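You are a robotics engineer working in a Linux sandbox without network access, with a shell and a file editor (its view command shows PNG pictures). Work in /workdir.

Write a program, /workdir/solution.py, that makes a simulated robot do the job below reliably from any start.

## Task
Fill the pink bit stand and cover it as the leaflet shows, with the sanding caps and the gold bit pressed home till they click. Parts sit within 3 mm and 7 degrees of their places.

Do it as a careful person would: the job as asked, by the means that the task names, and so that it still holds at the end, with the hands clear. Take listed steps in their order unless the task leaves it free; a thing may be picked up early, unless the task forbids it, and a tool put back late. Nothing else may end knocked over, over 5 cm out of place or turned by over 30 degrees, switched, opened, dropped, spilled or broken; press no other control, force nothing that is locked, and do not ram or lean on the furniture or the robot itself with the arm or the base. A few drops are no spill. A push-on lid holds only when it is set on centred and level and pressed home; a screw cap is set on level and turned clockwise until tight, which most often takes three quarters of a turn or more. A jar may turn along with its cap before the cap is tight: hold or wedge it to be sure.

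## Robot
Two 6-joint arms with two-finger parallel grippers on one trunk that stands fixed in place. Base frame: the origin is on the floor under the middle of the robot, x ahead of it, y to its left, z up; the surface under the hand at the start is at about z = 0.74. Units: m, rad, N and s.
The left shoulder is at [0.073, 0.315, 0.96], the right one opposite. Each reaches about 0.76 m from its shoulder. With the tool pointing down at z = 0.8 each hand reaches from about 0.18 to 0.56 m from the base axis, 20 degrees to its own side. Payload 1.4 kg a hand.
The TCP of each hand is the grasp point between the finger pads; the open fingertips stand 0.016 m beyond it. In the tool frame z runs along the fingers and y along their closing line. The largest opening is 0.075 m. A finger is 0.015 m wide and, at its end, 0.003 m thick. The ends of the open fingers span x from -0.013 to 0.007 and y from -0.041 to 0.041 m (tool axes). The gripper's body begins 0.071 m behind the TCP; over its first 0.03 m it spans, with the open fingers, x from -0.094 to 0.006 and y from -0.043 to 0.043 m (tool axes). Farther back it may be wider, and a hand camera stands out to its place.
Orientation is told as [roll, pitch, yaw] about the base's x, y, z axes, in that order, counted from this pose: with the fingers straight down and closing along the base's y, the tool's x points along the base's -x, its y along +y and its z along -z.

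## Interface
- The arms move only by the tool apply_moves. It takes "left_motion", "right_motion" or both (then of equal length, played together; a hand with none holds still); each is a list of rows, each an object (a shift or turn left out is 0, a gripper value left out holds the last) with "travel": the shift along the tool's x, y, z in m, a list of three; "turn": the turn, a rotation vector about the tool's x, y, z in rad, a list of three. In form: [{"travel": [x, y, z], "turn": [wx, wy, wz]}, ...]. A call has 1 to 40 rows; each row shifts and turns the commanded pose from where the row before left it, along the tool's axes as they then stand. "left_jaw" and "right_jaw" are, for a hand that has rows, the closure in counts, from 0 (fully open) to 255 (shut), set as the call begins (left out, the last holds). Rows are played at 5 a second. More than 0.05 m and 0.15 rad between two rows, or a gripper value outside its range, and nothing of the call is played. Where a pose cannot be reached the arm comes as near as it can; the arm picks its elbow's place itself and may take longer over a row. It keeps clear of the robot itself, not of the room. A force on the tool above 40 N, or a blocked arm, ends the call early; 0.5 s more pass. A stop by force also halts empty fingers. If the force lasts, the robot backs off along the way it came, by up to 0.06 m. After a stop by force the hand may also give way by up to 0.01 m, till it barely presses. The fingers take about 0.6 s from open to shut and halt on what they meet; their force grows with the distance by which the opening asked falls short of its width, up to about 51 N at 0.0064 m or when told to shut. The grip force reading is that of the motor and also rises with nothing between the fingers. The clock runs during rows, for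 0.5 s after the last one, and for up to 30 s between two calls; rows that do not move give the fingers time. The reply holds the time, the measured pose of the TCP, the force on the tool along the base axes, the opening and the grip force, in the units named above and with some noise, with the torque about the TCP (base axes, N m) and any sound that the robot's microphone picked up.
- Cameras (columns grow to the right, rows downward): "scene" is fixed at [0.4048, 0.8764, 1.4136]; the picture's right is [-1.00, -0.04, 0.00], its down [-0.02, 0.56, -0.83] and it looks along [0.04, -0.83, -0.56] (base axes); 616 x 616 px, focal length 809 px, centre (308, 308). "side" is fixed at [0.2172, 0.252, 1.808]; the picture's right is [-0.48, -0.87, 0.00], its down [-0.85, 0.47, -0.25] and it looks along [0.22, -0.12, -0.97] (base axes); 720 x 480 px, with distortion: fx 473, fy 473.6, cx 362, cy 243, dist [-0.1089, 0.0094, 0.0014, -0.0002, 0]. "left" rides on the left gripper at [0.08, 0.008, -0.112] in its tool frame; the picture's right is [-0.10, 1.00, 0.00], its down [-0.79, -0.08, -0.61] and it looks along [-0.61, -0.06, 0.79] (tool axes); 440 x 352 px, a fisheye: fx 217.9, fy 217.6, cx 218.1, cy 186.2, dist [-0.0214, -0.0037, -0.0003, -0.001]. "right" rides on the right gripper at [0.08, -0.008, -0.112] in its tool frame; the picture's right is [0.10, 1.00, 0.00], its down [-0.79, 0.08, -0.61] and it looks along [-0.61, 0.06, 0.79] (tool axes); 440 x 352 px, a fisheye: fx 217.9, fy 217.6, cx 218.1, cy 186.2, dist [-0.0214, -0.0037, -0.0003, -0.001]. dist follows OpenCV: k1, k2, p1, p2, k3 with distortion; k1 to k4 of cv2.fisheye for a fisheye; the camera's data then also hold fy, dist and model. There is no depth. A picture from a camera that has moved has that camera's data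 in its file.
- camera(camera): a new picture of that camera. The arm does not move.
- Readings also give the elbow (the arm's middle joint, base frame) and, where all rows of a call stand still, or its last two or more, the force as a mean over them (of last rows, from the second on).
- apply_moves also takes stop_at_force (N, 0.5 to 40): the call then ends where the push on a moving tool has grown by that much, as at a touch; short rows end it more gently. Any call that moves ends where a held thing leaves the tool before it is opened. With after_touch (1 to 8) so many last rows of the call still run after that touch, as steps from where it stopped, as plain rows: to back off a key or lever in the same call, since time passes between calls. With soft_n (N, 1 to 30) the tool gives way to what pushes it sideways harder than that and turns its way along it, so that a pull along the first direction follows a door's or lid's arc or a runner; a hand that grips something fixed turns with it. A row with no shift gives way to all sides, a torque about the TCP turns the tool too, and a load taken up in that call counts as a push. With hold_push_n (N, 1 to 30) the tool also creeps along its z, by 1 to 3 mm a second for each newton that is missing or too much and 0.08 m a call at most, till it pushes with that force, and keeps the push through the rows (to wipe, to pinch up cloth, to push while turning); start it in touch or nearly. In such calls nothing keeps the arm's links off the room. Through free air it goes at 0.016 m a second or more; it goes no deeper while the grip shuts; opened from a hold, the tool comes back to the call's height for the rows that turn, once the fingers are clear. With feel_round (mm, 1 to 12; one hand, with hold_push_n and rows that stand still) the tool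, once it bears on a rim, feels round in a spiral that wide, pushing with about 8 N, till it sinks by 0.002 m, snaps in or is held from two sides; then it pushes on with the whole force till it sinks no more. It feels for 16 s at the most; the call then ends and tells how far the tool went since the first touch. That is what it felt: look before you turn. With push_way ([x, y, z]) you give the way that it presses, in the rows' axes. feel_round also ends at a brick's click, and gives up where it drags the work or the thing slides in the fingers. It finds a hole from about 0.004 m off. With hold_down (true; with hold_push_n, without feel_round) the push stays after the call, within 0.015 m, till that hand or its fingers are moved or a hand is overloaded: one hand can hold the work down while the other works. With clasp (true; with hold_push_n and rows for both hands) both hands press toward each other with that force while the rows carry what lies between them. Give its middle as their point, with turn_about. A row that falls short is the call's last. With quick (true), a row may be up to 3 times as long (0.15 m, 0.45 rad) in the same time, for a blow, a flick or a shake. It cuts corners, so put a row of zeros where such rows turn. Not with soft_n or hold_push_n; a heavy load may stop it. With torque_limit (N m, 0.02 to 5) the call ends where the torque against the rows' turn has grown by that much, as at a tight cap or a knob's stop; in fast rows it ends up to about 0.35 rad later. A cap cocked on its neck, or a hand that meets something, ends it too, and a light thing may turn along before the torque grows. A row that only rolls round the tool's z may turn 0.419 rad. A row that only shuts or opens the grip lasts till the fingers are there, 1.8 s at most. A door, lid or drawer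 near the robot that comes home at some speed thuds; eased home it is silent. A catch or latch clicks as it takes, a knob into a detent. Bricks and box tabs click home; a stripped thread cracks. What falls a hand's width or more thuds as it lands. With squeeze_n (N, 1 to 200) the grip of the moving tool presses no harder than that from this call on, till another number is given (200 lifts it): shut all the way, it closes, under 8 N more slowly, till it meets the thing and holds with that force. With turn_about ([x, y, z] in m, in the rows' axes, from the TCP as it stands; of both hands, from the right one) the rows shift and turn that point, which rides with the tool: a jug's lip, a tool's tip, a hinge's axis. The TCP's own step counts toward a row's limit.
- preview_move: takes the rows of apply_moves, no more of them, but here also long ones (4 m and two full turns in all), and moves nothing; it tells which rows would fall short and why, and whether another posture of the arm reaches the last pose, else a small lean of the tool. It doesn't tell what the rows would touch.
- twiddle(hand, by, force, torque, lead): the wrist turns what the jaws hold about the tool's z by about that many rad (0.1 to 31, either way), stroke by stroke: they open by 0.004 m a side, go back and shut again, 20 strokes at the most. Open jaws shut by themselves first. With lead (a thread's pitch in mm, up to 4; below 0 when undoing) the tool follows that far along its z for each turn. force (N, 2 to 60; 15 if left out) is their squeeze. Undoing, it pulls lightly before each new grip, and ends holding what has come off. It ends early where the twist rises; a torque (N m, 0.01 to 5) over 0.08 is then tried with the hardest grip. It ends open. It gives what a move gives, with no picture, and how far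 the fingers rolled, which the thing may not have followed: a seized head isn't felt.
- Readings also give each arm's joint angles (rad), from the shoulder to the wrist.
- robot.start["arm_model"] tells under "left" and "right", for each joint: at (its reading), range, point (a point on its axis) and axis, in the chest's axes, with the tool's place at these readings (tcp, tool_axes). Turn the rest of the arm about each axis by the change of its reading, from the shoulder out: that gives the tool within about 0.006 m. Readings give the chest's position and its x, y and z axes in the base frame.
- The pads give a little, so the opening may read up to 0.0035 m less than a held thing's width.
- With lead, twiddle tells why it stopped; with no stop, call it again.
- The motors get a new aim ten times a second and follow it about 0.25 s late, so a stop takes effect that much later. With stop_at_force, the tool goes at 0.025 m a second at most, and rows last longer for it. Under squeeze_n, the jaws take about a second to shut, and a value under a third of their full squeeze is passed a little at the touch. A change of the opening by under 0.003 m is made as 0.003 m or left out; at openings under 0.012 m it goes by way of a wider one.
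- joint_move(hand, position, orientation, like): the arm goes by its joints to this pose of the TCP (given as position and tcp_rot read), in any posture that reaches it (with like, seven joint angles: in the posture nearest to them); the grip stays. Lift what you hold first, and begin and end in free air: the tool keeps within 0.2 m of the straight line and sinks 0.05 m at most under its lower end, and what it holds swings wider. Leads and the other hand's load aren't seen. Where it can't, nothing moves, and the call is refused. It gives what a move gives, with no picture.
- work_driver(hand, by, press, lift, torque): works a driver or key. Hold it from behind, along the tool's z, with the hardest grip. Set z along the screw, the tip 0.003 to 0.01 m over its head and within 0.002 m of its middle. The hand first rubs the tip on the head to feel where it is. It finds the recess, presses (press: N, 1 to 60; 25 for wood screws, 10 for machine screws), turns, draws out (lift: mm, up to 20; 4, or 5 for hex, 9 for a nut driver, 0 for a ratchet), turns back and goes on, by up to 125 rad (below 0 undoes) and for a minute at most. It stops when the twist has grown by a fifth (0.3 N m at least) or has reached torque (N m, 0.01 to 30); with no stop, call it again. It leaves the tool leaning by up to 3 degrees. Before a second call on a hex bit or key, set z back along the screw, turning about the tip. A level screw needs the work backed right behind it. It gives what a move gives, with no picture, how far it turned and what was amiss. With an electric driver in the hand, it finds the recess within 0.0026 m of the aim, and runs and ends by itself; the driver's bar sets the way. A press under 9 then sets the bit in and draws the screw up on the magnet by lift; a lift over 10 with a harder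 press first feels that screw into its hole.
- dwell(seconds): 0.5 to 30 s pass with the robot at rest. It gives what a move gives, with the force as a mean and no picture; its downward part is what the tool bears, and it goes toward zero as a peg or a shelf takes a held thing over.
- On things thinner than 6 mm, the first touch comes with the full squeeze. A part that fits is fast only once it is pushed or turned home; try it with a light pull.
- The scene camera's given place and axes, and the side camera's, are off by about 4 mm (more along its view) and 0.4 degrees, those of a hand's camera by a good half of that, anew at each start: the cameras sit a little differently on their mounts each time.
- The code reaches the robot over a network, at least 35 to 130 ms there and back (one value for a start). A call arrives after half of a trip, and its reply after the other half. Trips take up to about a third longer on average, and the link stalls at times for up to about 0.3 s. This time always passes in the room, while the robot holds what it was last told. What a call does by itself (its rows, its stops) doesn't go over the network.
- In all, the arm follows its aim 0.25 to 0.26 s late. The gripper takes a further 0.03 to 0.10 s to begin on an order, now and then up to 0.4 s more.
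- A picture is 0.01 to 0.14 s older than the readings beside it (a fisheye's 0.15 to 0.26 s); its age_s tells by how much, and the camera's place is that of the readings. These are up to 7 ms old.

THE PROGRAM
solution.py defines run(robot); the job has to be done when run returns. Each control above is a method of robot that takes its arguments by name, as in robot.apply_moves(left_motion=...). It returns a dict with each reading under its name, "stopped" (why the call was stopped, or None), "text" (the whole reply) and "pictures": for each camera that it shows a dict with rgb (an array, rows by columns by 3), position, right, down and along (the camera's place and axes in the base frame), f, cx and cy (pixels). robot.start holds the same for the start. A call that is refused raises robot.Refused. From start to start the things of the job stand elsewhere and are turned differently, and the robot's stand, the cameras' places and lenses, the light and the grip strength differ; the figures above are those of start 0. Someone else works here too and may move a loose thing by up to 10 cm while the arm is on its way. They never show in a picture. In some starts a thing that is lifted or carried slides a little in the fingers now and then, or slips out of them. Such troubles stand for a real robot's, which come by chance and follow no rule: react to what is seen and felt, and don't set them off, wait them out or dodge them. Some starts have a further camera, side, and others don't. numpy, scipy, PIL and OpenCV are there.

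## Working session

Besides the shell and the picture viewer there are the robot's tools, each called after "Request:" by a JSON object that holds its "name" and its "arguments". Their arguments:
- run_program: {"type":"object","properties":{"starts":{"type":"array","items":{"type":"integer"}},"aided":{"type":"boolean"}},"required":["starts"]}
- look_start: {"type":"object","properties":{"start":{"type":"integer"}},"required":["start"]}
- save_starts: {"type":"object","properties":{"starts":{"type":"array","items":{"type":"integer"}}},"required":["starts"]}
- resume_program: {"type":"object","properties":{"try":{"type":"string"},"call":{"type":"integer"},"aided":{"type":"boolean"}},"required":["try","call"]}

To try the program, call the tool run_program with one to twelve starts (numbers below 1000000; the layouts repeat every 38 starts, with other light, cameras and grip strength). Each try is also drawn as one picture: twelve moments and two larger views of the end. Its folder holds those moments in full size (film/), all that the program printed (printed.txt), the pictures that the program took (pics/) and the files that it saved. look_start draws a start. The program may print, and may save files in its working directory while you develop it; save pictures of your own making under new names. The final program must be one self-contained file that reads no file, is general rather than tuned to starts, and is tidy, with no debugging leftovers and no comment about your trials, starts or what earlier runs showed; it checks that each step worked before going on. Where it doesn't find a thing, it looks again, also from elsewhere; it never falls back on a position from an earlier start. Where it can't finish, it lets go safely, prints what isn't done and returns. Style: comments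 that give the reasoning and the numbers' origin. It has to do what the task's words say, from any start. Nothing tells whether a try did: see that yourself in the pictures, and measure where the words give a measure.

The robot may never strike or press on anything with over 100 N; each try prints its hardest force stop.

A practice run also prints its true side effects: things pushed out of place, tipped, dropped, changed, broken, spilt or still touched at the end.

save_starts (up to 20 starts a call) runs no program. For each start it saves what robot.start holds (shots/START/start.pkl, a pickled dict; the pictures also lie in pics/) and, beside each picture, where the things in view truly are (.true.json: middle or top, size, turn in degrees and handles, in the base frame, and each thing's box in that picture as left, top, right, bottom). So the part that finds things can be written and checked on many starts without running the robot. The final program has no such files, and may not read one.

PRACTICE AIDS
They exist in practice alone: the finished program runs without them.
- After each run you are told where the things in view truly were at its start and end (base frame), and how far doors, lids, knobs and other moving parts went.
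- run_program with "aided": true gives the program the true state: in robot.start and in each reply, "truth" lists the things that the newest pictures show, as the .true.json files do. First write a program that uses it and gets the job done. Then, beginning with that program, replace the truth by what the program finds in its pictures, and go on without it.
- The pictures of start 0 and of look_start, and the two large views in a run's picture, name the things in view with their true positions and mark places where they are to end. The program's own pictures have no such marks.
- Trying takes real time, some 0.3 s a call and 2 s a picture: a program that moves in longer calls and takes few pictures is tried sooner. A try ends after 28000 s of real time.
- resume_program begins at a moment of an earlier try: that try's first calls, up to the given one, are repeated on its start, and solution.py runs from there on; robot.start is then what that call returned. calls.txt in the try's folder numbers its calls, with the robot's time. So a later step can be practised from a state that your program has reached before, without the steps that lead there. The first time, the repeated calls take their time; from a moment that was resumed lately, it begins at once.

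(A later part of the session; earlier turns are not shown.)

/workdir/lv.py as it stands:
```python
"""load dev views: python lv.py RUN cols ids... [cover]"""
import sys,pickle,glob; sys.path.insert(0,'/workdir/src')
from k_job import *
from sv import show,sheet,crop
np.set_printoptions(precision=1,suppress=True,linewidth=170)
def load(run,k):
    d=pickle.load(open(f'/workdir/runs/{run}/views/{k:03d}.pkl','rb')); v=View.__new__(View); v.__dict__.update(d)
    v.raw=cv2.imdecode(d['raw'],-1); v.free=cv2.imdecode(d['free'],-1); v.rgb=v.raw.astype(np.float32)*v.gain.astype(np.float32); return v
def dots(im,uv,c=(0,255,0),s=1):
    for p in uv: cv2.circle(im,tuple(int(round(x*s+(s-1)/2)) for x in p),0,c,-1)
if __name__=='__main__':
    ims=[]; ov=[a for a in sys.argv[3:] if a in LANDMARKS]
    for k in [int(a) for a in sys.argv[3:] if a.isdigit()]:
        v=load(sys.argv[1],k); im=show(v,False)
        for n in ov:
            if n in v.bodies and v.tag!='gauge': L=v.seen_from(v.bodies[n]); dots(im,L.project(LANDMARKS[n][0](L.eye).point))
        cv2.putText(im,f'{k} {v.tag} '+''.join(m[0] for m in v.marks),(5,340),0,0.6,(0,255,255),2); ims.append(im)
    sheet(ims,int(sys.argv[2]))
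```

```bash
cd /workdir; cat src/g_parts.py
```

```text
from f_rig import *


# ---------------------------------------------------------------- colours
# Medians from balanced pictures. The first six are what the parts are seen against.

PALETTE = {"wood": (161, 131, 99), "shaded wood": (84, 65, 46), "tray": (72, 77, 80), "shaded tray": (38, 40, 40),
           "stand": (118, 85, 90), "shaded stand": (112, 68, 76), "orange": (171, 82, 29), "blue": (34, 61, 121),
           "green": (44, 103, 53), "yellow": (165, 136, 40), "pink": (158, 89, 109), "white": (171, 160, 154),
           "purple": (63, 40, 78), "red": (124, 38, 36), "cap": (97, 62, 47), "mandrel": (34, 31, 33),
           "gold": (89, 63, 24)}
COLOURS = list(PALETTE)
BACKGROUNDS = 6


def hue_and_light(rgb):
    """Two log ratios, which shading leaves alone, and the log brightness. The 8 tames dark noise."""
    r, g, b = np.moveaxis(np.log(np.asarray(rgb, np.float32) + 8), -1, 0)
    return r - g + 1j * (b - g), np.log(np.mean(rgb, -1, dtype=np.float32) + 8)


def colour_chances(rgb, behind):
    """For each pixel the chance of each colour of the palette; the rest is for none of them. The
    tray's and the stand's colours count only where behind says that these may show, and shade is
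    far likelier on a wall."""
    hue, light = (a[..., None] for a in hue_and_light(rgb))
    centre, level = hue_and_light(list(PALETTE.values()))
    off = (hue - centre) * np.conj(centre) / np.abs(centre)
    # Noise is some 2 grey levels; gloss and blur mostly make a colour paler, not different.
    sideways = 0.025 + 2 * np.exp(-light) + 0.05 * np.abs(centre)
    paler = sideways + 0.12 * np.abs(centre)
    misfit = (off.real / paler) ** 2 + (off.imag / sideways) ** 2 + ((light - level) / 0.42) ** 2
    likely = (1 + misfit / 8) ** -6 / (sideways * paler)
    for colour in ("tray", "stand"):
        likely[..., COLOURS.index(colour)] *= behind[colour]
        likely[..., COLOURS.index("shaded " + colour)] *= behind[colour] * (1 + 5 * behind["wall"])
    return likely / (likely.sum(-1, keepdims=True) + 0.5)


# ---------------------------------------------------------------- the small parts

SHANK, SHANK_RADIUS = 25 * MM, 1.2 * MM
OUTLINE_POINTS, OUTLINE_STEPS = 24, 46


def outlines(profile):
    """A head's silhouette at each angle between its axis and the sight line, as complex numbers (real
    part toward the top): evenly spaced points and their outward normals."""
    table = []
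    for slant in np.linspace(0, np.pi / 2, OUTLINE_STEPS):
        ring = circle(32)[:, :2] * (np.cos(slant), 1)
        points = np.concatenate([ring * r + (z * np.sin(slant), 0) for z, r in profile])
        hull = cv2.convexHull(points.astype(np.float32))[:, 0] @ np.array([1, 1j])
        hull = np.r_[hull, hull[:1]]
        way = np.r_[0, np.cumsum(np.abs(np.diff(hull)))]
        at = np.arange(OUTLINE_POINTS) * way[-1] / OUTLINE_POINTS
        before, here, after = (np.interp((at + d) % way[-1], way, hull) for d in (-0.7 * MM, 0, 0.7 * MM))
        table.append((here, -1j * (after - before) / np.abs(after - before)))
    return np.array(table, np.complex64)


class Part:
    """A bit, a cap or the handpiece. Its place is that of its head's middle, and its axis runs from foot
    to top. The profile has rows of height over the foot and radius; below it a bit has its shank."""

    def __init__(self, name, profile, waist=None):
        self.name, self.colour = name, name.split()[-1]
        self.profile = np.array(profile) * MM
        self.is_cap, self.is_bit = self.colour == "cap", bool(self.profile[0, 0])
        self.length, self.radius = self.profile.max(0)
        self.middle = (self.profile[0, 0] + self.length) / 2
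        self.waist = waist or self.profile[:2, 0].mean() + 3 * MM * self.is_cap      # where it is best held
        self.outlines = outlines(self.profile - (self.middle, 0))
        # Balls along the axis that fill it: offsets from the middle, and radii.
        z = np.linspace(self.profile[0, 0] + 0.6 * self.radius, self.length - 0.7 * self.radius,
                        4 if self.length < 0.06 else 12)
        shank = [(s, SHANK_RADIUS) for s in np.arange(SHANK_RADIUS, SHANK, 4 * MM) if self.is_bit]
        self.beads = np.r_[np.c_[z, np.interp(z, *self.profile.T)], np.reshape(shank, (-1, 2))] - (self.middle, 0)
        # Points on it with which it may rest on something, from the middle.
        rings = [np.c_[r * np.array([(1, 0), (0, 1), (-1, 0), (0, -1)]), [z] * 4] for z, r in self.profile]
        self.skin = np.concatenate(rings + [[(0, 0, z)] for z, _ in shank]) - UP * self.middle
        # Its radius at every millimetre of its height, for the pads. A mandrel has a steel collar.
        self.heights = np.arange(0.5 * MM, self.length, MM)
        self.radii = np.interp(self.heights, *self.profile.T, left=SHANK_RADIUS)
        self.collar = (self.radius + 1.2 * MM) * (self.colour == "mandrel")
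        if self.collar:
            self.radii[(self.heights > SHANK) & (self.heights < self.profile[0, 0])] = self.collar
        self.centre = self.axis = None                 # None while it is held or lost
        self.last = None                               # where to begin looking for it then
        self.gauged = False                            # whether its top was told from its foot in a hand

    def point(self, height):
        return self.centre + (height - self.middle) * self.axis

    def frame(self):
        """A frame at its foot, with z along it and y level."""
        level = unit(cross(UP, self.axis) + 1e-9 * EY)
        return frame(np.stack([cross(level, self.axis), level, self.axis], 1), self.point(0))

    def put(self, M):
        self.centre, self.axis = carry(M, UP * self.middle), M[:3, 2]

    def lose(self, near):
        self.last, self.centre, self.axis = near, None, None

    def take_fit(self, centre, axis, boxes):
        """From afar the ends of a cap look much alike, so what a close look told of them is kept. A small
        error in height is taken out: a part stands or lies on the table, a box or a hole's floor."""
        if self.is_cap and self.gauged and self.axis is not None and axis @ self.axis < -0.7:
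            axis = -axis
        self.centre, self.axis = centre, UP if axis[2] > np.cos(14 * DEG) else axis
        skin = carry(self.frame(), self.skin + UP * self.middle)
        floor = np.full(len(skin), TABLE)
        for box in boxes:
            top = box.corners()[:, 2].max()
            over = box.distance(skin * (1, 1, 0) + UP * (top - 3 * MM)) < -1.5 * MM
            floor[over] = np.maximum(floor[over], top - HOLE_DEPTH * (skin[over, 2].min(initial=1) < top - 7 * MM))
        gap = (skin[:, 2] - floor).min()
        if abs(gap) < 2.5 * MM:
            self.centre = self.centre - gap * UP

    def balls(self, M=None):
        M = self.frame() if M is None else M
        return np.c_[carry(M, (self.beads[:, :1] + self.middle) * UP), self.beads[:, 1]]


def make_parts():
    """Profiles in mm, measured from close pictures. The order is the leaflet's."""
    drum = [(25, 6), (42, 6)]
    bullet = [(25, 6), (34, 6), (40, 4.7), (44, 2.9), (47, 0.8)]
    dome = [(25, 6), (37, 6), (40.3, 4.6), (42, 2)]
    profiles = {"orange": drum, "blue": bullet, "green": dome, "yellow": drum, "pink": bullet, "white": dome,
                "small mandrel": [(27.5, 3.3), (36, 3.3), (39, 1.8)],
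                "medium mandrel": [(27.5, 4.7), (39.5, 4.7), (43, 2.6)],
                "large mandrel": [(27.5, 6.2), (44, 6.2), (48, 3.5)],
                "small cap": [(0, 4.8), (13, 4.8), (14.6, 3.3)],
                "medium cap": [(0, 6.3), (16.7, 6.3), (19, 4.2)],
                "large cap": [(0, 7.8), (21, 7.8), (24, 5.3)],
                "purple": [(29, 6), (43, 6)],
                "red": [(24.5, 6.5), (34.5, 6.5), (38.7, 5.2), (41, 2.5)],
                "gold": [(25, 3.3), (38, 3.3), (40, 2)]}
    parts = {name: Part(name, profile) for name, profile in profiles.items()}
    return dict(parts, handpiece=Part("handpiece", [(0, 9.7), (76, 9.7), (92, 6), (93, 5), (106, 5)], 68 * MM))


def backdrop(boxes, eye, points):
    """For an image of points: how far along the sight lines the nearest box is met (1 = at the
    point), and where the tray, the stand and an upright wall of theirs may show."""
    depth = np.full(points.shape[:2], 9, np.float32)
    behind = {colour: np.zeros(depth.shape, np.uint8) for colour in ("tray", "stand")}
    wall = np.zeros(depth.shape, np.uint8)
    for box in boxes:
        entry = box.entry(eye, points)
        nearer = entry < depth
        depth[nearer] = entry[nearer]
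        wall[nearer] = box.local(eye + depth[nearer, None] * (points[nearer] - eye))[:, 2] < box.high[2] - 0.2 * MM
        if box.colour:
            behind[box.colour] |= cv2.dilate(np.uint8(entry < np.inf), np.ones((7, 7), np.uint8))
    behind["wall"] = cv2.dilate(wall, np.ones((3, 3), np.uint8))
    return depth, behind


def colour_peaks(views, boxes, colour, low, high, count):
    """The places between two corners at which the views agree on a small patch of a colour."""
    step = 2.5 * MM
    cells = np.stack(np.meshgrid(*(np.arange(a, b, step, np.float32) for a, b in zip(low, high)), indexing="ij"), -1)
    votes, weight = np.zeros((2,) + cells.shape[:3], np.float32)
    for view in views:
        if "colours" not in view.shared:
            pixels = view.eye + view.rays(np.stack(np.indices(view.free.shape)[::-1], -1))
            depth, behind = backdrop(boxes, view.eye, pixels)
            chances = colour_chances(cv2.GaussianBlur(view.rgb, (0, 0), 0.7), behind)
            seen = np.where(chances.max(-1) > 0.4, chances.argmax(-1), -1)
            view.shared["colours"] = np.dstack([seen, depth]).astype(np.float32)
        if view.shared.get("region") != (*low, *high):
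            uv, distance = view.project(cells), norm(cells - view.eye)
            seen, depth = np.moveaxis(view.read(uv, view.shared["colours"], cv2.INTER_NEAREST), -1, 0)
            w = (distance < depth) * view.shows(uv) * np.minimum(0.2 / distance, 1.2) ** 2
            view.shared.update(region=(*low, *high), cells=(seen.astype(np.int8), w.astype(np.float32)))
        seen, w = view.shared["cells"]
        weight += w
        votes += w * (seen == COLOURS.index(colour))
    share = votes / (weight + 0.5)
    # A head stands out from what is round it; a wall of the same colour does not.
    score = ndimage.gaussian_filter(share, 0.9) - ndimage.gaussian_filter(share, (4, 4, 0))
    top = np.argwhere((score == ndimage.maximum_filter(score, 7)) & (score > 0.1))
    top = top[np.argsort(-score[tuple(top.T)])][:count]
    return [(score[tuple(i)], cells[tuple(i)].astype(float)) for i in top]


class Patches:
    """What some views show round one point, each redrawn as by a plain camera that looks straight at
    it. Places in a patch are complex numbers."""
    HALF, PITCH = 64, 0.7 * MM

    def __init__(self, views, point, colour, boxes, balls, most=6):
        steps = np.arange(-self.HALF, self.HALF + 1) * self.PITCH
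        near = slice(self.HALF - 14, self.HALF + 15)
        self.boxes = [box for box in boxes if box.distance(point) < 0.08]
        self.balls = balls[norm(balls[:, :3] - point) < 0.05]
        found = []
        for view in views:
            if not view.shows(view.project(point + 8 * MM * np.r_[np.eye(3), -np.eye(3)])).any():
                continue
            sight, distance = unit(point - view.eye), norm(point - view.eye)
            axes = np.array([*across(sight), sight])
            plane = point + steps[None, :, None] * axes[0] + steps[:, None, None] * axes[1]
            uv = view.project(plane)
            depth, behind = backdrop(self.boxes, view.eye, plane)
            depth *= distance * view.shows(uv)
            worth = np.mean(depth[near, near] > distance - 3 * MM) * min(0.17 / distance, 1.2) ** 2
            found.append((worth, view, axes, distance, uv, depth, behind))
        found = [f for f in sorted(found, key=lambda f: -f[0])[:most] if f[0] > 0.02]
        self.views = [f[1] for f in found]
        self.axes = np.reshape([f[2] for f in found], (-1, 3, 3))
        self.eyes = np.reshape([view.eye for view in self.views], (-1, 3))
        distance = np.array([f[3] for f in found])
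        self.focal, self.weight = distance / self.PITCH, np.minimum(0.17 / distance, 1.2) ** 2
        self.origin = self.HALF + 1j * (self.HALF + len(steps) * np.arange(len(found)))
        if found:
            rgb = np.concatenate([f[1].read(f[4], how=cv2.INTER_CUBIC) for f in found]).clip(0)
            depth = np.concatenate([f[5] for f in found]).astype(np.float32)
            behind = {name: np.concatenate([f[6][name] for f in found]) for name in behind}
            chances = colour_chances(cv2.GaussianBlur(rgb, (0, 0), 0.6), behind)
            # Another part's colour may lie in front of this one, so it tells less against it.
            own = chances[..., COLOURS.index(colour)]
            evidence = 1.3 * own - 0.3 - 0.7 * chances[..., :BACKGROUNDS].sum(-1)
            self.head = np.dstack([cv2.GaussianBlur(evidence.astype(np.float32), (0, 0), 0.8), depth])
            self.shank, self.wall = np.dstack([np.log(rgb + 20), depth]), behind["wall"].astype(np.float32)

    def project(self, points):
        """Places and depths of points (..., 3) in all patches (..., patches)."""
        c = np.einsum("vij,...j->...vi", self.axes, points) - np.einsum("vij,vj->vi", self.axes, self.eyes)
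        return self.origin + self.focal * (c[..., 0] + 1j * c[..., 1]) / c[..., 2], c[..., 2]

    def read(self, image, places):
        uv = np.ascontiguousarray(places, np.complex64).view(np.float32).reshape(len(places), -1, 2)
        return cv2.remap(image, uv, None, cv2.INTER_LINEAR).reshape(places.shape + (-1,))

    def judge(self, part, centres, axes):
        """For each pose: the head's contrast summed over the views, the shank's (for a cap: its
        mouth's), and how much of the head's outline is in sight."""
        at, depth = self.project(centres)
        run = self.project(centres + MM * axes)[0] - at + 1e-9
        scale = self.focal / depth
        sine, along = np.minimum(np.abs(run) / (MM * scale), 1), scale * run / np.abs(run)
        table = part.outlines[np.round(np.arcsin(sine) / (np.pi / 2) * (OUTLINE_STEPS - 1)).astype(int)]
        rim, normal = (table[:, :, k] * along[..., None].astype(np.complex64) for k in (0, 1))
        offsets = np.array([-2.2, -0.8, 0.8, 2.2], np.float32) * np.float32(MM)
        got = self.read(self.head, (at[..., None] + rim)[..., None] + normal[..., None] * offsets)
        shows = got[..., 1:3, 1] > depth[..., None, None] - 0.6 * part.radius
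        shows = shows[..., 0] & shows[..., 1]
        cosine = np.sqrt(1 - sine * sine)
        near = np.where(np.sum(axes[:, None] * (centres[:, None] - self.eyes), -1) > 0, -1, 1)      # the eye's end
        contrast = got[..., 0] @ np.array([0.2, 0.3, -0.3, -0.2], np.float32)
        if part.collar:              # where it hides the head, its own rim counts, which may be of any shade
            hub = ((SHANK + MM - part.middle) * sine)[..., None]
            spoke = table[:, :, 0] - hub
            within = np.hypot(spoke.real / (cosine[..., None] + 0.1), spoke.imag) / part.collar + 1e-6
            got = self.read(self.shank, at[..., None, None] + along[..., None, None] *
                            (hub[..., None] + (spoke / within)[..., None] * (0.8, 1.2)))
            edge = np.tanh(np.abs(got[..., 0, :3] - got[..., 1, :3]) @ np.ones(3, np.float32) / 0.6)
            contrast = np.where((within < 1) & (near[..., None] < 0), 0.6 * edge, contrast)
        contrast = (contrast - 0.3) * shows
        head, visible = contrast.mean(2) @ self.weight, shows.mean(2) @ self.weight

        if part.is_cap:              # the open end has a dark hollow, and the closed one has none
            end = at + near * part.middle * sine * along
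            spots = 0.5 * part.radius * np.r_[0, np.exp(1j * np.arange(6) * np.pi / 3)]
            spots = end[..., None] + (spots.real * cosine[..., None] + 1j * spots.imag) * along[..., None]
            wall = (at - near * 0.5 * part.radius * cosine * along)[..., None] + 0.5j * part.radius * along[..., None] * [-1, 0, 1]
            got, body = self.read(self.shank, spots), self.read(self.shank, wall)[..., :3].mean((-1, -2))
            hollow = np.clip((body - np.sort(got[..., :3].mean(-1), -1)[..., 1] - 0.35) / 0.3, -1, 1)
            shows = (got[..., 0, 3] > depth - part.length) * (cosine > 0.4) * (sine > 0.3)
            return head, 0.12 * (-near * hollow * shows) @ self.weight, visible

        # A shank mirrors the room and has no colour of its own: it is a line unlike both its sides.
        # It ends at the foot, which tells it from the long lines that edges and shadows make.
        heights = np.r_[-8, -4, 2:23:4] * MM - part.middle
        place, deep = self.project(centres[:, None] + heights[:, None] * axes[:, None])
        got = self.read(self.shank, place[..., None] + 1j * along[:, None, :, None] * np.array([-2.4, 0, 2.4]) * MM)
        sides = [np.abs(got[..., 1, :3] - got[..., k, :3]) @ np.ones(3, np.float32) / 3 for k in (0, 2)]
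        shows = (got[..., 1, 3] > deep - MM) & (got[..., 0, 3] > 0) & (got[..., 2, 3] > 0)
        darker = got[..., 1, 1] < np.minimum(got[..., 0, 1], got[..., 2, 1])
        shows &= ~(darker & (self.read(self.wall, place)[..., 0] > 0.5))       # a low wall is a dark line, too
        shows &= np.abs(heights)[:, None] * sine[:, None] > -table[:, None, :, 0].real.min(-1) + 1.5 * MM
        line = (np.tanh(np.minimum(*sides) / 0.2) - np.r_[0, 0, [0.35] * 6][:, None]) * np.r_[-1, -1, [1.3] * 6][:, None]
        return head, ((line * shows).mean(1) * sine) @ self.weight, visible


def unrest(part, centres, axes, boxes, balls):
    """What speaks against poses of a part at rest: it is sunk into the table, a box or another part,
    it floats, or it is neither flat nor upright. An upright bit's shank may be in a hole."""
    level = unit(cross(axes, UP + 1e-6 * EX))
    points = centres[:, None] + part.skin @ np.stack([cross(axes, level), level, axes], 1)
    clear = np.min([points[..., 2] - TABLE] + [box.distance(points) for box in boxes], 0)
    shank = ~part.skin[:, :2].any(1)
    in_hole = (axes[:, 2] > 0.9) & np.any(shank & (clear < -2 * MM), 1)
    gap = np.where(in_hole[:, None] & shank, points[..., 2] - (TABLE + TRAY_TOP - HOLE_DEPTH), clear).min(1)
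    lean = np.arccos(np.clip(np.abs(axes[:, 2]), 0, 1))
    askew = np.minimum(np.minimum(lean, np.pi / 2 - lean) / (15 * DEG), 1)
    beads = centres[:, None] + part.beads[:, :1] * axes[:, None]
    overlap = part.beads[:, 1:] + balls[:, 3] - norm(beads[:, :, None] - balls[:, :3])
    return (np.maximum(-gap - MM, 0) / (20 * MM) + np.clip(overlap.max((1, 2), initial=0) / (25 * MM) - 0.03, 0, 0.2)
            + np.interp(gap / MM, (1, 6, 16, 40), (0, 0.08, 0.08, 0.3)) + 0.03 * askew
            + (axes[:, 2] < -0.8) * (0.02 if part.is_cap else 0.04) - 0.06 * in_hole)


class Fit:
    """The best pose of a part in some patches, found by breeding: the best poses of each round have
    children that differ from them by less and less."""

    def __init__(self, part, patches, centre, axis, shift, turn):
        self.centre, self.axis = centre, axis
        self.score, self.quality, self.line, self.visible, self.merit = -1, 0, 0, 0, 0
        if not patches.views:
            return
        wide, total = turn > 0.5, patches.weight.sum()
        centres, axes = np.array([centre]), np.array([axis])
        rounds = 11 if wide else 7
        for k, (ds, dt) in enumerate(zip(np.geomspace(shift, 0.12 * MM, rounds), np.geomspace(turn, 0.012, rounds))):
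            n = (900 if k == 0 else 360) if wide else 200
            parent = np.arange(n) % len(centres)
            size = RANDOM.uniform(0.3, 1.3, (n, 1))
            new = unit(axes[parent] + size * dt * RANDOM.normal(size=(n, 3)))
            if wide and k == 0:
                new[::2] = unit(new[::2] * (1, 1, 0.05))
            if wide and k < 7:                           # a head alone hardly tells its ends apart
                new[RANDOM.random(n) < 0.3] *= -1
            centres = np.r_[centres, centres[parent] + size * ds * RANDOM.normal(size=(n, 3))]
            axes = np.r_[axes, new]
            head, line, visible = patches.judge(part, centres, axes)
            score = (head + 0.6 * line) / total - unrest(part, centres, axes, patches.boxes, patches.balls)
            best = np.argsort(-score)[:max((40 if wide else 24) - 4 * k, 6)]
            centres, axes = centres[best], axes[best]
        i = best[0]
        self.centre, self.axis, self.score, self.visible = centres[0], axes[0], score[i], visible[i]
        self.quality, self.line = head[i] / (visible[i] + 0.1) + 0.3, line[i] / total
        self.merit = self.score * total / (0.7 * visible[i] + 0.3 * total + 0.05) + 0.3
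```

```bash
cd /workdir; cat src/h_plan.py; cat zoom.py; cat brief.sh
```

```text
from g_parts import *


# ---------------------------------------------------------------- planning a grasp
# Each way to do a step gets a risk, a rough chance of trouble, and the least risky is taken.
# A bit that lies flat can be carried straight to its hole only if it happens to point the right
# way: the hand has to lean back by 35 degrees to take it and forward by 55 to stand it up. Any other
# is first laid out on the bare end of the table, pointing that way.

SPINS = np.arange(0, 360, 10) * DEG
SLANTS = np.arange(-35, 66, 5) * DEG       # those at which a hand can hold a part upright
THUMB = np.array([0.0018, 0, TIP])         # the middle of the shut fingertips
LET_GO = 6 * MM                            # the jaws open by this much to release a part


class Plan:
    """A hand at a pose, open by so much, round a part of that width whose frame in the tool's is held."""

    def __init__(self, risk=np.inf, hand=None, pose=None, opening=None, held=None, width=None):
        self.risk, self.hand, self.pose, self.opening, self.held, self.width = risk, hand, pose, opening, held, width
        self.wedged, self.pin = False, None        # for a wedged bit, how the other hand holds the tray


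def held_frames(slant, skew, height, x, depth):
    """Frames of a part in the tool's. slant is the angle from the fingers' direction to its foot, toward
    the camera, and skew its angle to the pads; the point at that height of its axis is at (x, 0, depth)."""
    M = spin(1, slant + np.pi) @ spin(0, skew)
    M[..., :3, 3] = np.stack(np.broadcast_arrays(x, 0, depth), -1) - np.asarray(height)[..., None] * M[..., :3, 2]
    return M


def slant_of(held):
    return np.arctan2(-held[..., 0, 2], -held[..., 2, 2])


def nearness(clearance):
    """Risk of passing a thing this closely, when place and motion are each good to a millimetre."""
    return np.where(clearance > 0, 0.25 * np.exp(-np.maximum(clearance, 0) / (1.4 * MM)), 0.25 - clearance / (12 * MM))


def pose_risks(arm, poses, opening, fixed, loose, lifts=(0,)):
    """Risk of having a hand in each pose, and at some heights over it, among things that give way
    and things that do not. What cannot be done at all has a risk over 1, which grows with the fault."""
    opening = np.broadcast_to(opening, len(poses))
    height = height_of_hand(poses, opening)
    risk = 0.15 * nearness(height) + np.maximum(-height, 0) / (3 * MM) + 8 * np.maximum(poses[:, 2, 2] + 0.42, 0)
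    hopeful = risk < 3
    risk[~hopeful] += 2
    at = np.flatnonzero(hopeful)
    raised = np.repeat(poses[None, at], len(lifts), 0)
    raised[..., 2, 3] += np.array(lifts)[:, None]
    free = leeway(arm.angles(raised[::max(len(lifts) - 1, 1)], 1)).min(0)
    risk[at] += 0.04 * np.exp(-np.maximum(free, 0) / 0.15) + 10 * np.clip(0.07 - free, 0, 0.2)
    at, raised = at[free > -0.1], raised[:, free > -0.1]
    hard, soft = (room.clearance(raised.reshape(-1, 4, 4), np.tile(opening[at], len(lifts)), 0.008)
                  .reshape(len(lifts), -1).min(0) for room in (fixed, loose))
    risk[at] += 0.7 * nearness(hard) + np.maximum(-hard, 0) / (4 * MM) + nearness(soft)
    return risk


def way_down(part):
    """Heights over a grasp or a goal at which the hand is checked; from the last it is clear of the part."""
    return np.array([0, 0.15, 0.35, 0.65, 1]) * max(0.034, 0.65 * part.length)


def grip_risks(part, slant, skew, height, x, depth):
    """How surely the pads close on a part: (risk, its frame once they have squared it, its width)."""
    by_ends = np.abs(skew) > 55 * DEG
    held = held_frames(slant, np.sign(skew) * by_ends * np.pi / 2, height, x, depth)
    inside = within_pad(carry_all(held, part.heights[:, None] * UP))
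    # The pads may meet what lies up to 1.5 mm outside them, and can count on what is as far inside.
    radius = np.where(inside > -1.5 * MM, part.radii, 0).max(1)
    inside = np.where(part.radii > radius[:, None] - 0.4 * MM, inside, -0.01)
    length, deepest = np.clip(inside / (1.5 * MM), 0, 1).sum(1), inside.max(1)
    balls = part.balls(np.eye(4))
    fouled = (balls[:, 3] - finger_distance(carry_all(held, balls[:, :3]), 2 * radius[:, None] + MM)).max(1)
    by_sides = 0.2 * np.exp(-length / 3) + np.maximum(fouled, 0) / (4 * MM) + 0.03 * (radius < 2 * MM) + 0.22 * skew ** 2
    ends = within_pad(carry_all(held_frames(slant, skew, height, x, depth), np.outer([0, part.length], UP))).min(1)
    deepest = np.where(by_ends, ends, deepest)
    risk = np.where(by_ends, (0.04 if part.is_cap else 0.14) + 0.3 * (np.abs(skew) - np.pi / 2) ** 2, by_sides)
    risk += 0.35 * np.exp(-np.maximum(deepest, 0) / (1.3 * MM)) + np.maximum(-deepest, 0) / (3 * MM)
    held[by_ends, 1, 3] = -held[by_ends, 1, 2] * part.length / 2
    return risk, held, np.where(by_ends, part.length, 2 * radius)


def goal_plan(arm, goal, held, width, fixed, loose, lifts):
    """Poses and risks, for every turn about its axis, of bringing a part in some holds to its goal."""
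    poses = goal @ spin(2, SPINS) @ inverse_all(held)[..., None, :, :]
    fixed, loose = fixed.near(goal[:3, 3], 0.3), loose.near(goal[:3, 3], 0.3)
    risks = pose_risks(arm, poses.reshape(-1, 4, 4), width + LET_GO, fixed, loose, lifts)
    return poses, risks.reshape(poses.shape[:-2])


def goal_risks(arm, part, goal, fixed, loose):
    """What each slant risks at the goal. The more a hand leans, the more it slips sideways as it pushes."""
    held = held_frames(SLANTS, 0 * SLANTS, part.waist + 0 * SLANTS, 0, 0.011)
    risks = goal_plan(arm, goal, held, 2 * part.radius, fixed, loose, way_down(part)[::4])[1]
    return risks.min(1) + 0.04 * SLANTS ** 2


def laying_rise(slant):
    """The least angle at which a part held at this slant can be let go over the table."""
    middle = np.where(slant > 0, 100 * DEG, -80 * DEG)
    return np.maximum(np.abs(slant - middle) - 45 * DEG, 0)


def breed(risks_of, genes, low, high, scale):
    """The least risky genes within bounds: the best of each round have children that differ from them
    by less and less."""
    for k, size in enumerate(np.geomspace(1, 0.1, 9)):
        risks = risks_of(genes)
        order = np.argsort(risks)[:max(40 - 6 * k, 5)]
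        shape = (170, len(scale))
        changes = size * scale * RANDOM.normal(size=shape) * (RANDOM.random(shape) < 0.6)
        genes = np.r_[genes[order], np.clip(np.resize(genes[order], shape) + changes, low, high)]
    return risks[order[0]], genes[:1]


def hopeful(arm, poses, most=600):
    """Most poses drawn at random are plainly out of the question; these are the numbers of the best."""
    keep = np.flatnonzero((poses[:, 2, 2] < -0.42) & (height_of_hand(poses, 0.02) > -5 * MM))
    return keep[np.argsort(-np.minimum(leeway(arm.angles(poses[keep], 1)), 0.07), kind="stable")[:most]]


def best_grasp(arm, hand, part, onward, fixed, loose, tried, firm):
    """The least risky way for a hand to take a part. onward gives what each slant risks at the goal;
    with None the part is only to be laid down elsewhere. tried are poses that failed. For a firm pull
    the pads have to reach past the head's lower end, as it creeps out of them a little."""
    M = part.frame()
    fixed, loose = fixed.near(part.centre, 0.22), loose.near(part.centre, 0.22)

    def poses_of(genes):
        return M @ spin(2, genes[:, 5]) @ inverse_all(held_frames(*genes[:, :5].T))

    def risks_of(genes):
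        slant, skew, poses = genes[:, 0], genes[:, 1], poses_of(genes)
        risk, held, width = grip_risks(part, *genes[:, :5].T)
        opening = np.minimum(width + genes[:, 6], WIDE_OPEN)
        risk += pose_risks(arm, poses, opening, fixed, loose, way_down(part))
        others = carry_all(inverse_all(poses), loose.balls[:, :3])           # would they be pinched along with it?
        caught = np.minimum(within_pad(others) + loose.balls[:, 3], opening[:, None] / 2 - np.abs(others[..., 1]))
        risk += 0.3 * np.clip(caught.max(1, initial=-1) / (2 * MM) + 0.3, 0, 1)
        if onward is None:
            risk += 0.12 * laying_rise(slant_of(held)) * (np.abs(skew) < 55 * DEG)
        else:                              # its foot has to stand out, and the head must not swing
            risk += np.interp(slant, SLANTS, onward) + (width < 3 * MM)
            risk += 0.1 * np.clip(1 + within_pad(held[:, :3, 3]) / (4 * MM), 0, 3)
        if firm:
            head = carry_all(held, np.outer(part.profile[0, 0] + np.array([1, 8]) * MM, UP))
            risk += 40 * np.maximum(4 * MM - within_pad(head).min(1), 0) + 0.1 * slant ** 2 + np.abs(skew)
        for pose in tried:
            risk += 0.1 * np.exp(-np.abs(poses - pose)[:, :3].reshape(len(poses), -1).sum(1) / 0.8)
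        return risk

    # Genes: slant, skew, height, x, depth, turn about the part's axis, and what the jaws open beyond it.
    low = np.array([-4, -np.pi / 2, 2 * MM, -6 * MM, 3 * MM, -4, 4 * MM])
    high = np.array([4, np.pi / 2, part.length - 2 * MM, 5 * MM, 15.5 * MM, 4, 24 * MM])
    if onward is not None:
        low[:3] = SLANTS[0], 0, max(part.profile[0, 0] + 2 * MM, part.waist - 10 * MM)
        high[:3] = SLANTS[-1], 0, min(high[2], part.waist + 10 * MM)
    genes = RANDOM.uniform(low, high, (5000, 7))
    genes[:, 3:5] = RANDOM.uniform((-1 * MM, 10 * MM), (3 * MM, 14 * MM), (len(genes), 2))
    if onward is None:
        genes[::3, 1] *= 0.2
        genes[1::3, 1:3] = np.c_[np.sign(genes[1::3, 1]) * np.pi / 2, 0 * genes[1::3, 1] + part.length / 2]
    genes = genes[hopeful(arm, poses_of(genes))]
    if not len(genes):
        return Plan()
    risk, best = breed(risks_of, genes, low, high, np.array([0.2, 0.2, 3 * MM, 1.5 * MM, 1.5 * MM, 0.2, 4 * MM]))
    _, held, width = grip_risks(part, *best[:, :5].T)
    return Plan(risk, hand, poses_of(best)[0], min(width[0] + best[0, 6], WIDE_OPEN), held[0], width[0])


def best_pin(arm, hand, tray, part, fixed, loose):
    """How shut fingertips can hold the tray down and leave the other hand room to pull at a part."""
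    base, block = TRAY_BOXES
    bit = carry(inverse(tray), part.centre)[:2]
    puller = np.c_[part.centre - HAND_BALLS[:3, 2:3] * UP, HAND_BALLS[:3, 3]]

    def poses_of(genes):
        x, y, azimuth, tilt, roll = genes.T
        poses = placed(tool_axes(azimuth, tilt) @ spin(2, roll), carry(tray, np.c_[x, y, 0 * x]), THUMB)
        floor = np.where(x > block.low[0] + 10 * MM, TRAY_TOP, base.high[2])          # the block or the ledge
        poses[:, 2, 3] += floor + 4 * MM - (carry_all(poses, SHUT_HAND[:12])[..., 2].min(1) - TABLE)
        return poses

    def risks_of(genes):
        poses, edges = poses_of(genes), np.array([base.low[:2], base.high[:2]])
        # The tray would tip about the edge from which the fingertips have the worst lever against the pull.
        lever = ((genes[:, None, :2] - edges) / (bit - edges)).min((1, 2))
        q = arm.angles(poses, 1)
        crowded = np.maximum(0.012 - ball_gap(arm_balls(arm, q), puller), 0)
        return (pose_risks(arm, poses, 0, fixed, loose, (0, 0.008, 0.02, 0.04)) + 0.6 * (1 - lever) ** 2
                + 0.05 * genes[:, 3] ** 2 + 12 * crowded + 0.4 * np.maximum(0.3 - leeway(q), 0))

    # Genes: x and y on the tray, azimuth, tilt, and the roll about the fingers.
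    ahead = bearing(hand, part.centre)
    low = np.r_[base.low[:2] + 10 * MM, ahead - 1.2, 0, -2]
    high = np.r_[block.high[:2] - 10 * MM, ahead + 1.2, 62 * DEG, 2]
    genes = RANDOM.uniform(low, high, (6000, 5))
    genes = genes[hopeful(arm, poses_of(genes))]
    if not len(genes):
        return Plan()
    risk, best = breed(risks_of, genes, low, high, np.array([8 * MM, 8 * MM, 0.15, 0.08, 0.2]))
    return Plan(risk, hand, poses_of(best)[0], 0)


def lying_frames(part, places, headings, rise):
    """Frames of a part with its middle over the places, rising by an angle, just clear of the table."""
    turns = spin(2, headings) @ spin(1, np.pi / 2 - rise)
    middles = places + UP * (0.8 * MM - (part.skin @ turns[0, 2, :3]).min())
    return placed(np.tile(turns, (len(places), 1, 1)), np.repeat(middles, len(turns), 0), UP * part.middle)


def best_lay(arms, grasp, part, onward, fixed, loose):
    """Where to lay a held part so that a hand can take it leaning back: (plan, the part's frame).
    onward gives, by hand, what that risks at the goal."""
    side = 1 if grasp.hand == "left" else -1
    places = grid([0.27, 0.31, 0.35], side * np.arange(-0.1, 0.46, 0.05), TABLE).reshape(-1, 3)
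    headings = np.arange(0, 360, 20) * DEG
    flat = lying_frames(part, places, headings, 0)
    leaning = flat @ inverse(held_frames(55 * DEG, 0, part.waist, 0, 0.0135))
    later = np.min([risk + pose_risks(arms[hand], leaning, 0.025, fixed, loose) for hand, risk in onward.items()], 0)
    # It should lie well apart from all else, so that it is easy to see and may roll a little.
    beads = carry_all(flat, part.balls(np.eye(4))[:, :3])
    later = np.minimum(later, 1) + 0.3 * np.exp(-np.minimum(fixed.distance(beads), loose.distance(beads)).min(1) / 0.025)
    order = np.argsort(later + 0.03 * RANDOM.random(len(later)))[:100]
    best, opening = (Plan(), None), min(grasp.width + LET_GO, WIDE_OPEN)
    for rise in np.array([0, 25, -25, 50, -50]) * DEG:           # let go at an angle, it falls over by itself
        if 0.12 * abs(rise) + later[order].min() < best[0].risk:
            frames = lying_frames(part, places, headings, rise)[order]
            poses = (frames[:, None] @ spin(2, SPINS) @ inverse(grasp.held)).reshape(-1, 4, 4)
            drop = np.maximum(1.5 * MM - height_of_hand(poses, opening), 0)
            poses[:, 2, 3] += drop
            risks = pose_risks(arms[grasp.hand], poses, opening, fixed, loose) + drop / (80 * MM) + 0.12 * abs(rise)
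            risks += np.repeat(later[order], len(SPINS))
            risks += 2 * np.maximum(np.abs(poses[:, 2, 1]) - 0.5, 0)         # it would rest on the lower finger
            i = risks.argmin()
            if risks[i] < best[0].risk:
                best = Plan(risks[i], grasp.hand, poses[i], opening, grasp.held, grasp.width), frames[i // len(SPINS)]
    return best
"""zoom.py RUN x,y,z half cols ids.. : crops round a true place"""
from lv import *
run=sys.argv[1]; p=np.array(eval(sys.argv[2]),float); half=float(sys.argv[3]); cols=int(sys.argv[4]); ims=[]
for k in sys.argv[5:]:
    v=load(run,int(k)); P=carry(v.X,p) if v.X is not None else p
    im,f=crop(v,P,half,1300//cols)
    if 'tray' in v.bodies:
        for b in TRAY_BOXES: dots(im,f(box_balls(b.at(v.bodies['tray']),0.003)[:,:3]))
    cv2.putText(im,k,(3,15),0,0.5,(0,255,255),1); ims.append(im)
sheet(ims,cols)
#!/bin/bash
# brief.sh RUN : one line per attempt
awk '/^=====/{if(l)print l; l=$0; sub(/===== /,"",l); next} /^take/{l=l" | take "$2" "($3~/left|right/?substr($3,1,1)" r"$5" s"$7:substr($4,1,1)" r"$6" s"$8)} /^lay/{l=l" lay"} /^pin/{l=l" pin"$2} /^draw/{n++; d=$7} /^  gauge|^!!!!!|^lay/{if(n)l=l" draw"n":"d; n=0} /^poke/{l=l" p"} /^again/{l=l" AGAIN"} /^seat/{l=l" seat"} /snap|click/{l=l" CLICK"} /left the tool/{if($0~/<</)l=l" SLIP"} /^!!!!!/{s=$0; sub(/!!!!! SETBACK (the )?/,"",s); l=l" !"substr(s,1,44)} END{print l}' /workdir/runs/$1/log.txt
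```

```bash
cd /workdir; grep -n "=====\|small cap\|medium cap\|large cap\|width\|SETBACK" runs/044_start14/log.txt | sed -n '/small cap/,$p' | cut -c1-230 | sed -n 60,190p
```

```text
540:seat medium cap 0.61 0.63 2.55 [ 1.8  1.3 -1.1] 9
541:===== small cap 1 t 1660.4
545:  fit small cap m0.62 [452, 196, 750] [0.65, -0.76, -0.01] err [-1.1  0.7 -0.5] tilt 90
546:options [(np.float64(0.65), 'small cap', True), (np.float64(0.26), 'small cap', False)]
547:take small cap right risk 0.16 slant 169 w 14.6 open 29 z [0.58, 0.49, -0.65] foot [ 4.2  7.3 13.6] h [7.1]
552:width 14.3 planned 14.6
553:lay small cap right risk 0.06 slant 169 w 14.6 open 21 z [-0.01, 0.0, -1.0] foot [ 4.2  7.3 13.6] h [3.2]
555:===== small cap 2 t 1716.9
559:  fit small cap m0.46 [352, -350, 749] [-0.36, 0.45, 0.82] err [ 5.4 -3.9  3.7] tilt 90
560:options [(np.float64(0.03), 'small cap', True)]
561:take small cap right risk 0.03 slant -10 w 9.6 open 29 z [0.26, -0.33, -0.9] foot [-1.7  0.  20. ] h [2.9]
566:width 14.8 planned 9.6
567:!!!!! SETBACK the fingers did not close on the small cap
568:===== large cap 1 t 1745.5
572:  fit large cap m0.60 [391, 263, 748] [-0.42, -0.91, -0.0] 
573:options [(np.float64(0.06), 'large cap', True)]
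574:take large cap left risk 0.06 slant 53 w 15.6 open 28 z [0.25, 0.54, -0.8] foot [10.5  0.  19.3] h [2.4]
579:width 15.2 planned 15.6
581:  gauge large cap 0.91 foot shift [-0.   0.   1.3] swing 1
588:seat large cap 0.61 0.61 2.57 [-0.   0.2 -0. ] 0
596:seat large cap 0.59 0.59 2.51 [ 0.2 -0.2 -1.7] 0
597:===== small cap 3 t 1839.4
603:  fit small cap m0.30 [349, -344, 756] [0.17, 0.99, 0.0] err [ 1.9  1.4 11.2] tilt 90
604:options [(np.float64(0.06), 'small cap', True)]
605:take small cap right risk 0.06 slant 53 w 9.6 open 28 z [-0.08, -0.6, -0.8] foot [10.5  0.  16.4] h [7.]
608:!!!!! SETBACK the small cap is no longer where it was
609:===== small cap 4 t 1882.7
613:  fit small cap m0.33 [346, -347, 747] [0.0, 0.0, 1.0] err [-1.8 -2.1  2.3] tilt 90
614:options [(np.float64(0.02), 'small cap', True)]
615:take small cap right risk 0.02 slant -0 w 9.6 open 32 z [-0.0, -0.0, -1.0] foot [-1.2  0.  20. ] h [4.]
620:width 15.0 planned 9.6
621:!!!!! SETBACK the fingers did not close on the small cap
622:===== small cap 5 t 1911.5
628:  fit small cap m0.32 [347, -343, 750] [0.0, 0.0, 1.0] err [-0.5 -0.6  5.4] tilt 90
629:options [(np.float64(0.02), 'small cap', True)]
630:take small cap right risk 0.02 slant 2 w 9.6 open 34 z [-0.01, -0.04, -1.0] foot [-0.4  0.  20. ] h [6.8]
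635:width 0.1 planned 9.6
636:!!!!! SETBACK the fingers did not close on the small cap
637:===== small cap 6 t 1965.3
641:  fit small cap m0.30 [363, -348, 749] [-0.56, 0.22, 0.8] err [ 8.5 -4.8  3.7] tilt 90
642:options [(np.float64(0.04), 'small cap', True)]
643:take small cap right risk 0.04 slant -6 w 9.6 open 29 z [0.48, -0.19, -0.85] foot [-0.5  0.  20. ] h [2.6]
648:width 14.6 planned 9.6
649:!!!!! SETBACK the fingers did not close on the small cap
650:===== small cap 7 t 1996.7
656:  fit small cap m0.33 [360, -349, 747] [0.0, 0.0, 1.0] err [ 4.6 -3.4  2.3] tilt 90
657:options [(np.float64(0.03), 'small cap', True)]
658:take small cap right risk 0.03 slant 10 w 9.6 open 27 z [0.06, 0.17, -0.98] foot [ 1.2  0.  20.1] h [3.1]
663:width 8.9 planned 9.6
665:  gauge small cap 0.65 foot shift [-1.6 -0.  -0.8] swing 14
686:  gauge small cap 0.48 foot shift [ 0.3  0.  -0.1] swing 6
688:  gauge small cap 0.43 foot shift [ 0.3  0.  -0.1] swing 7
690:  gauge small cap 0.52 foot shift [-0.1  0.  -0. ] swing 3
710:!!!!! SETBACK the small cap did not go in
711:lay small cap right risk 0.11 slant 27 w 9.9 open 16 z [-0.11, -0.61, -0.79] foot [-0.6 -0.  19.3] h [3.4]
713:===== small cap 8 t 2324.2
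717:  fit small cap m0.37 [354, -404, 752] [-0.23, -0.37, 0.9] err [ 2.6 -4.3  6.6] tilt 90
718:options [(np.float64(0.02), 'small cap', True)]
719:take small cap right risk 0.02 slant -2 w 9.6 open 31 z [0.24, 0.41, -0.88] foot [-1.6  0.  20. ] h [5.5]
724:width 8.9 planned 9.6
726:  gauge small cap 0.56 foot shift [ 4.5 -0.   1.5] swing 44
733:seat small cap 0.37 0.4 2.56 [-1.9 -0.2  8. ] 6
745:seat small cap 0.41 0.42 2.6 [0.1 0.5 1.1] 2
757:seat small cap 0.4 0.41 2.57 [-0.2  0.2  0.5] 4
758:===== purple 1 t 2443.8
778:width 10.4 planned 12.0
781:===== purple 2 t 2526.4
792:width 10.6 planned 12.0
803:===== red 1 t 2602.8
814:width 11.2 planned 13.0
817:===== red 2 t 2646.8
828:width 11.6 planned 13.0
838:===== cover 1 t 2713.2
878:===== handpiece 1 t 2836.1
888:width 18.8 planned 19.4
897:===== gold 1 t 2901.0
908:width 5.1 planned 6.6
915:!!!!! SETBACK how the gold is held is not to be seen
918:===== gold 2 t 2987.7
929:width 5.3 planned 6.6
```

```bash
cd /workdir; sed -n 541,604p runs/044_start14/log.txt | cut -c1-200; python zoom.py 044_start14 0.347,-0.346,0.745 0.025 4 $(sed -n 555,614p runs/044_start14/log.txt | grep -o "^ *v[0-9]* right" | tr -dc '0-9\n' | head -12)
```

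```text
===== small cap 1 t 1660.4
  [v221 look l ts call 858]
  [v222 look l t call 860]
  [v223 look l t call 862]
  fit small cap m0.62 [452, 196, 750] [0.65, -0.76, -0.01] err [-1.1  0.7 -0.5] tilt 90
options [(np.float64(0.65), 'small cap', True), (np.float64(0.26), 'small cap', False)]
take small cap right risk 0.16 slant 169 w 14.6 open 29 z [0.58, 0.49, -0.65] foot [ 4.2  7.3 13.6] h [7.1]
  [v224 look r t call 865]
recheck 0.46 1.0 [ 0.4 -0.8  0. ] ['tray']
miss [-0.2 -0.   0.5] push 1.0
  [v225 down r  call 871]
width 14.3 planned 14.6
lay small cap right risk 0.06 slant 169 w 14.6 open 21 z [-0.01, 0.0, -1.0] foot [ 4.2  7.3 13.6] h [3.2]
  [v226 look r s call 876]
===== small cap 2 t 1716.9
  [v227 look r  call 887]
  [v228 look r s call 889]
  [v229 look r  call 891]
  fit small cap m0.46 [352, -350, 749] [-0.36, 0.45, 0.82] err [ 5.4 -3.9  3.7] tilt 90
options [(np.float64(0.03), 'small cap', True)]
take small cap right risk 0.03 slant -10 w 9.6 open 29 z [0.26, -0.33, -0.9] foot [-1.7  0.  20. ] h [2.9]
  [v230 look r  call 893]
recheck 0.4 1.0 [-1.6  0.8  0. ] []
miss [-0.5 -0.3 -0.3] push 0.5
  [v231 down r  call 899]
width 14.8 planned 9.6
!!!!! SETBACK the fingers did not close on the small cap
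===== large cap 1 t 1745.5
  [v232 look l ts call 905]
  [v233 look l t call 907]
  [v234 look l t call 909]
  fit large cap m0.60 [391, 263, 748] [-0.42, -0.91, -0.0] 
options [(np.float64(0.06), 'large cap', True)]
take large cap left risk 0.06 slant 53 w 15.6 open 28 z [0.25, 0.54, -0.8] foot [10.5  0.  19.3] h [2.4]
  [v235 look l t call 911]
recheck 0.54 1.0 [ 0.4 -0.8  0. ] ['tray']
miss [ 0.1  0.2 -0.4] push 1.5
  [v236 down l  call 915]
width 15.2 planned 15.6
  [v237 gauge r  call 922]
  gauge large cap 0.91 foot shift [-0.   0.   1.3] swing 1
goal risk 0.0 slant 54
  [v238 look l s call 924]
  [v239 look l s call 926]
poke [ 0.9 -0.3] [0.8 0. ] [1.3 0.1] depth 10.2 lag 1.8 push 1.7 
  [v240 look l s call 937]
  [v241 look l s call 939]
seat large cap 0.61 0.61 2.57 [-0.   0.2 -0. ] 0
  [v242 look l s call 941]
  press [ 0.  -0.4 -2.6] 0.1 0
  press [-0.1 -0.6 -3.5] 4.5 0
   << 946 ['heard: snap'] None
  press [ 0.4 -0.  -4.7] 5.8 1
  [v243 look l s call 950]
  [v244 look l s call 952]
seat large cap 0.59 0.59 2.51 [ 0.2 -0.2 -1.7] 0
===== small cap 3 t 1839.4
  [v245 look r  call 955]
  [v246 look r  call 957]
  [v247 look r  call 959]
  [v248 look l ts call 962]
  [v249 look l t call 964]
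  fit small cap m0.30 [349, -344, 756] [0.17, 0.99, 0.0] err [ 1.9  1.4 11.2] tilt 90
options [(np.float64(0.06), 'small cap', True)]Traceback (most recent call last):
  File "/workdir/zoom.py", line 10, in <module>
    sheet(ims,cols)
    ~~~~~^^^^^^^^^^
  File "/workdir/sv.py", line 15, in sheet
    cv2.imwrite(out,cv2.resize(np.vstack([np.hstack(ims[i:i+cols]) for i in range(0,len(ims),cols)]),None,fx=scale,fy=scale,interpolation=cv2.INTER_CUBIC))
                               ~~~~~~~~~^^^^^^^^^^^^^^^^^^^^^^^^^^^^^^^^^^^^^^^^^^^^^^^^^^^^^^^^^^^^
    return _nx.concatenate(arrs, 0, dtype=dtype, casting=casting)
           ~~~~~~~~~~~~~~~^^^^^^^^^^^^^^^^^^^^^^^^^^^^^^^^^^^^^^^
ValueError: need at least one array to concatenate
```

View /workdir/view/a.png

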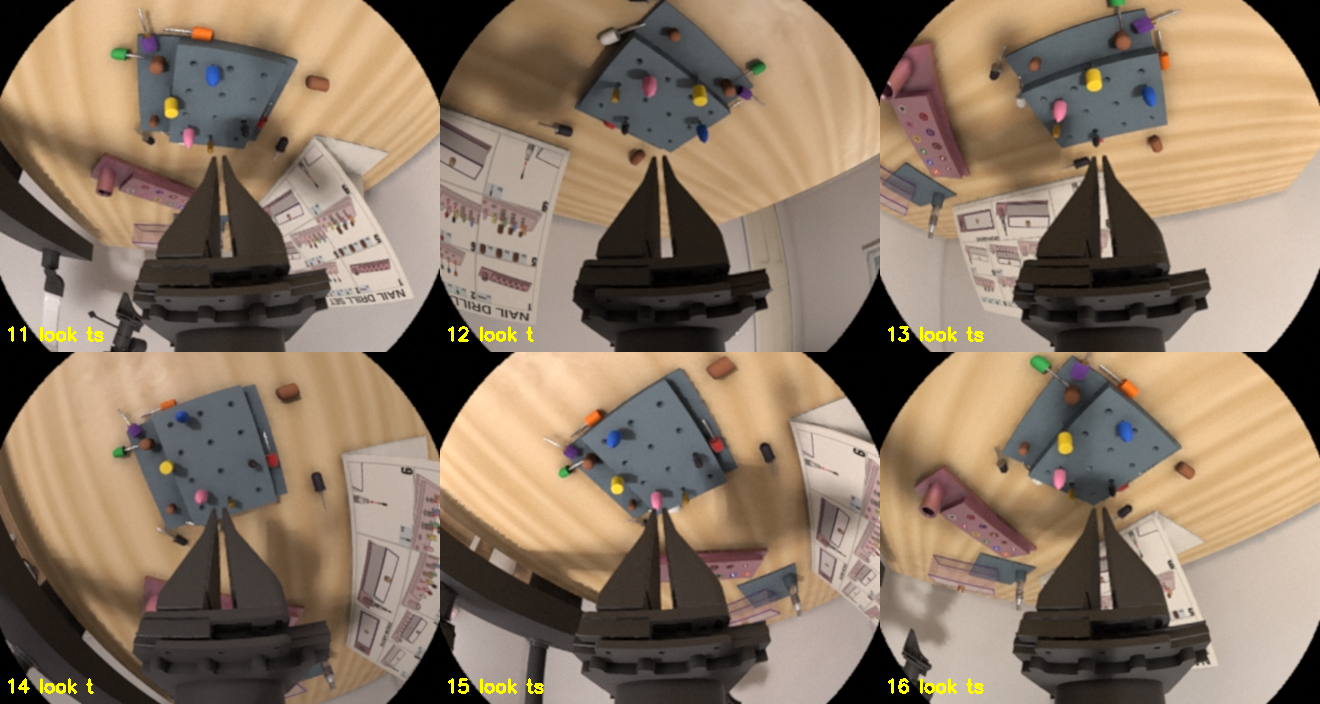

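```bash
cd /workdir; python zoom.py 044_start14 0.347,-0.346,0.745 0.03 4 227 228 229 230 245 246 247 250 252 253 254 255; python lv.py 044_start14 3 227 228 229 245 246 247 >/dev/null; cp view/a.png view/b.png; python zoom.py 044_start14 0.347,-0.346,0.745 0.03 4 227 228 229 230 245 246 247 250 252 253 254 255
```

```text
(no output)
```

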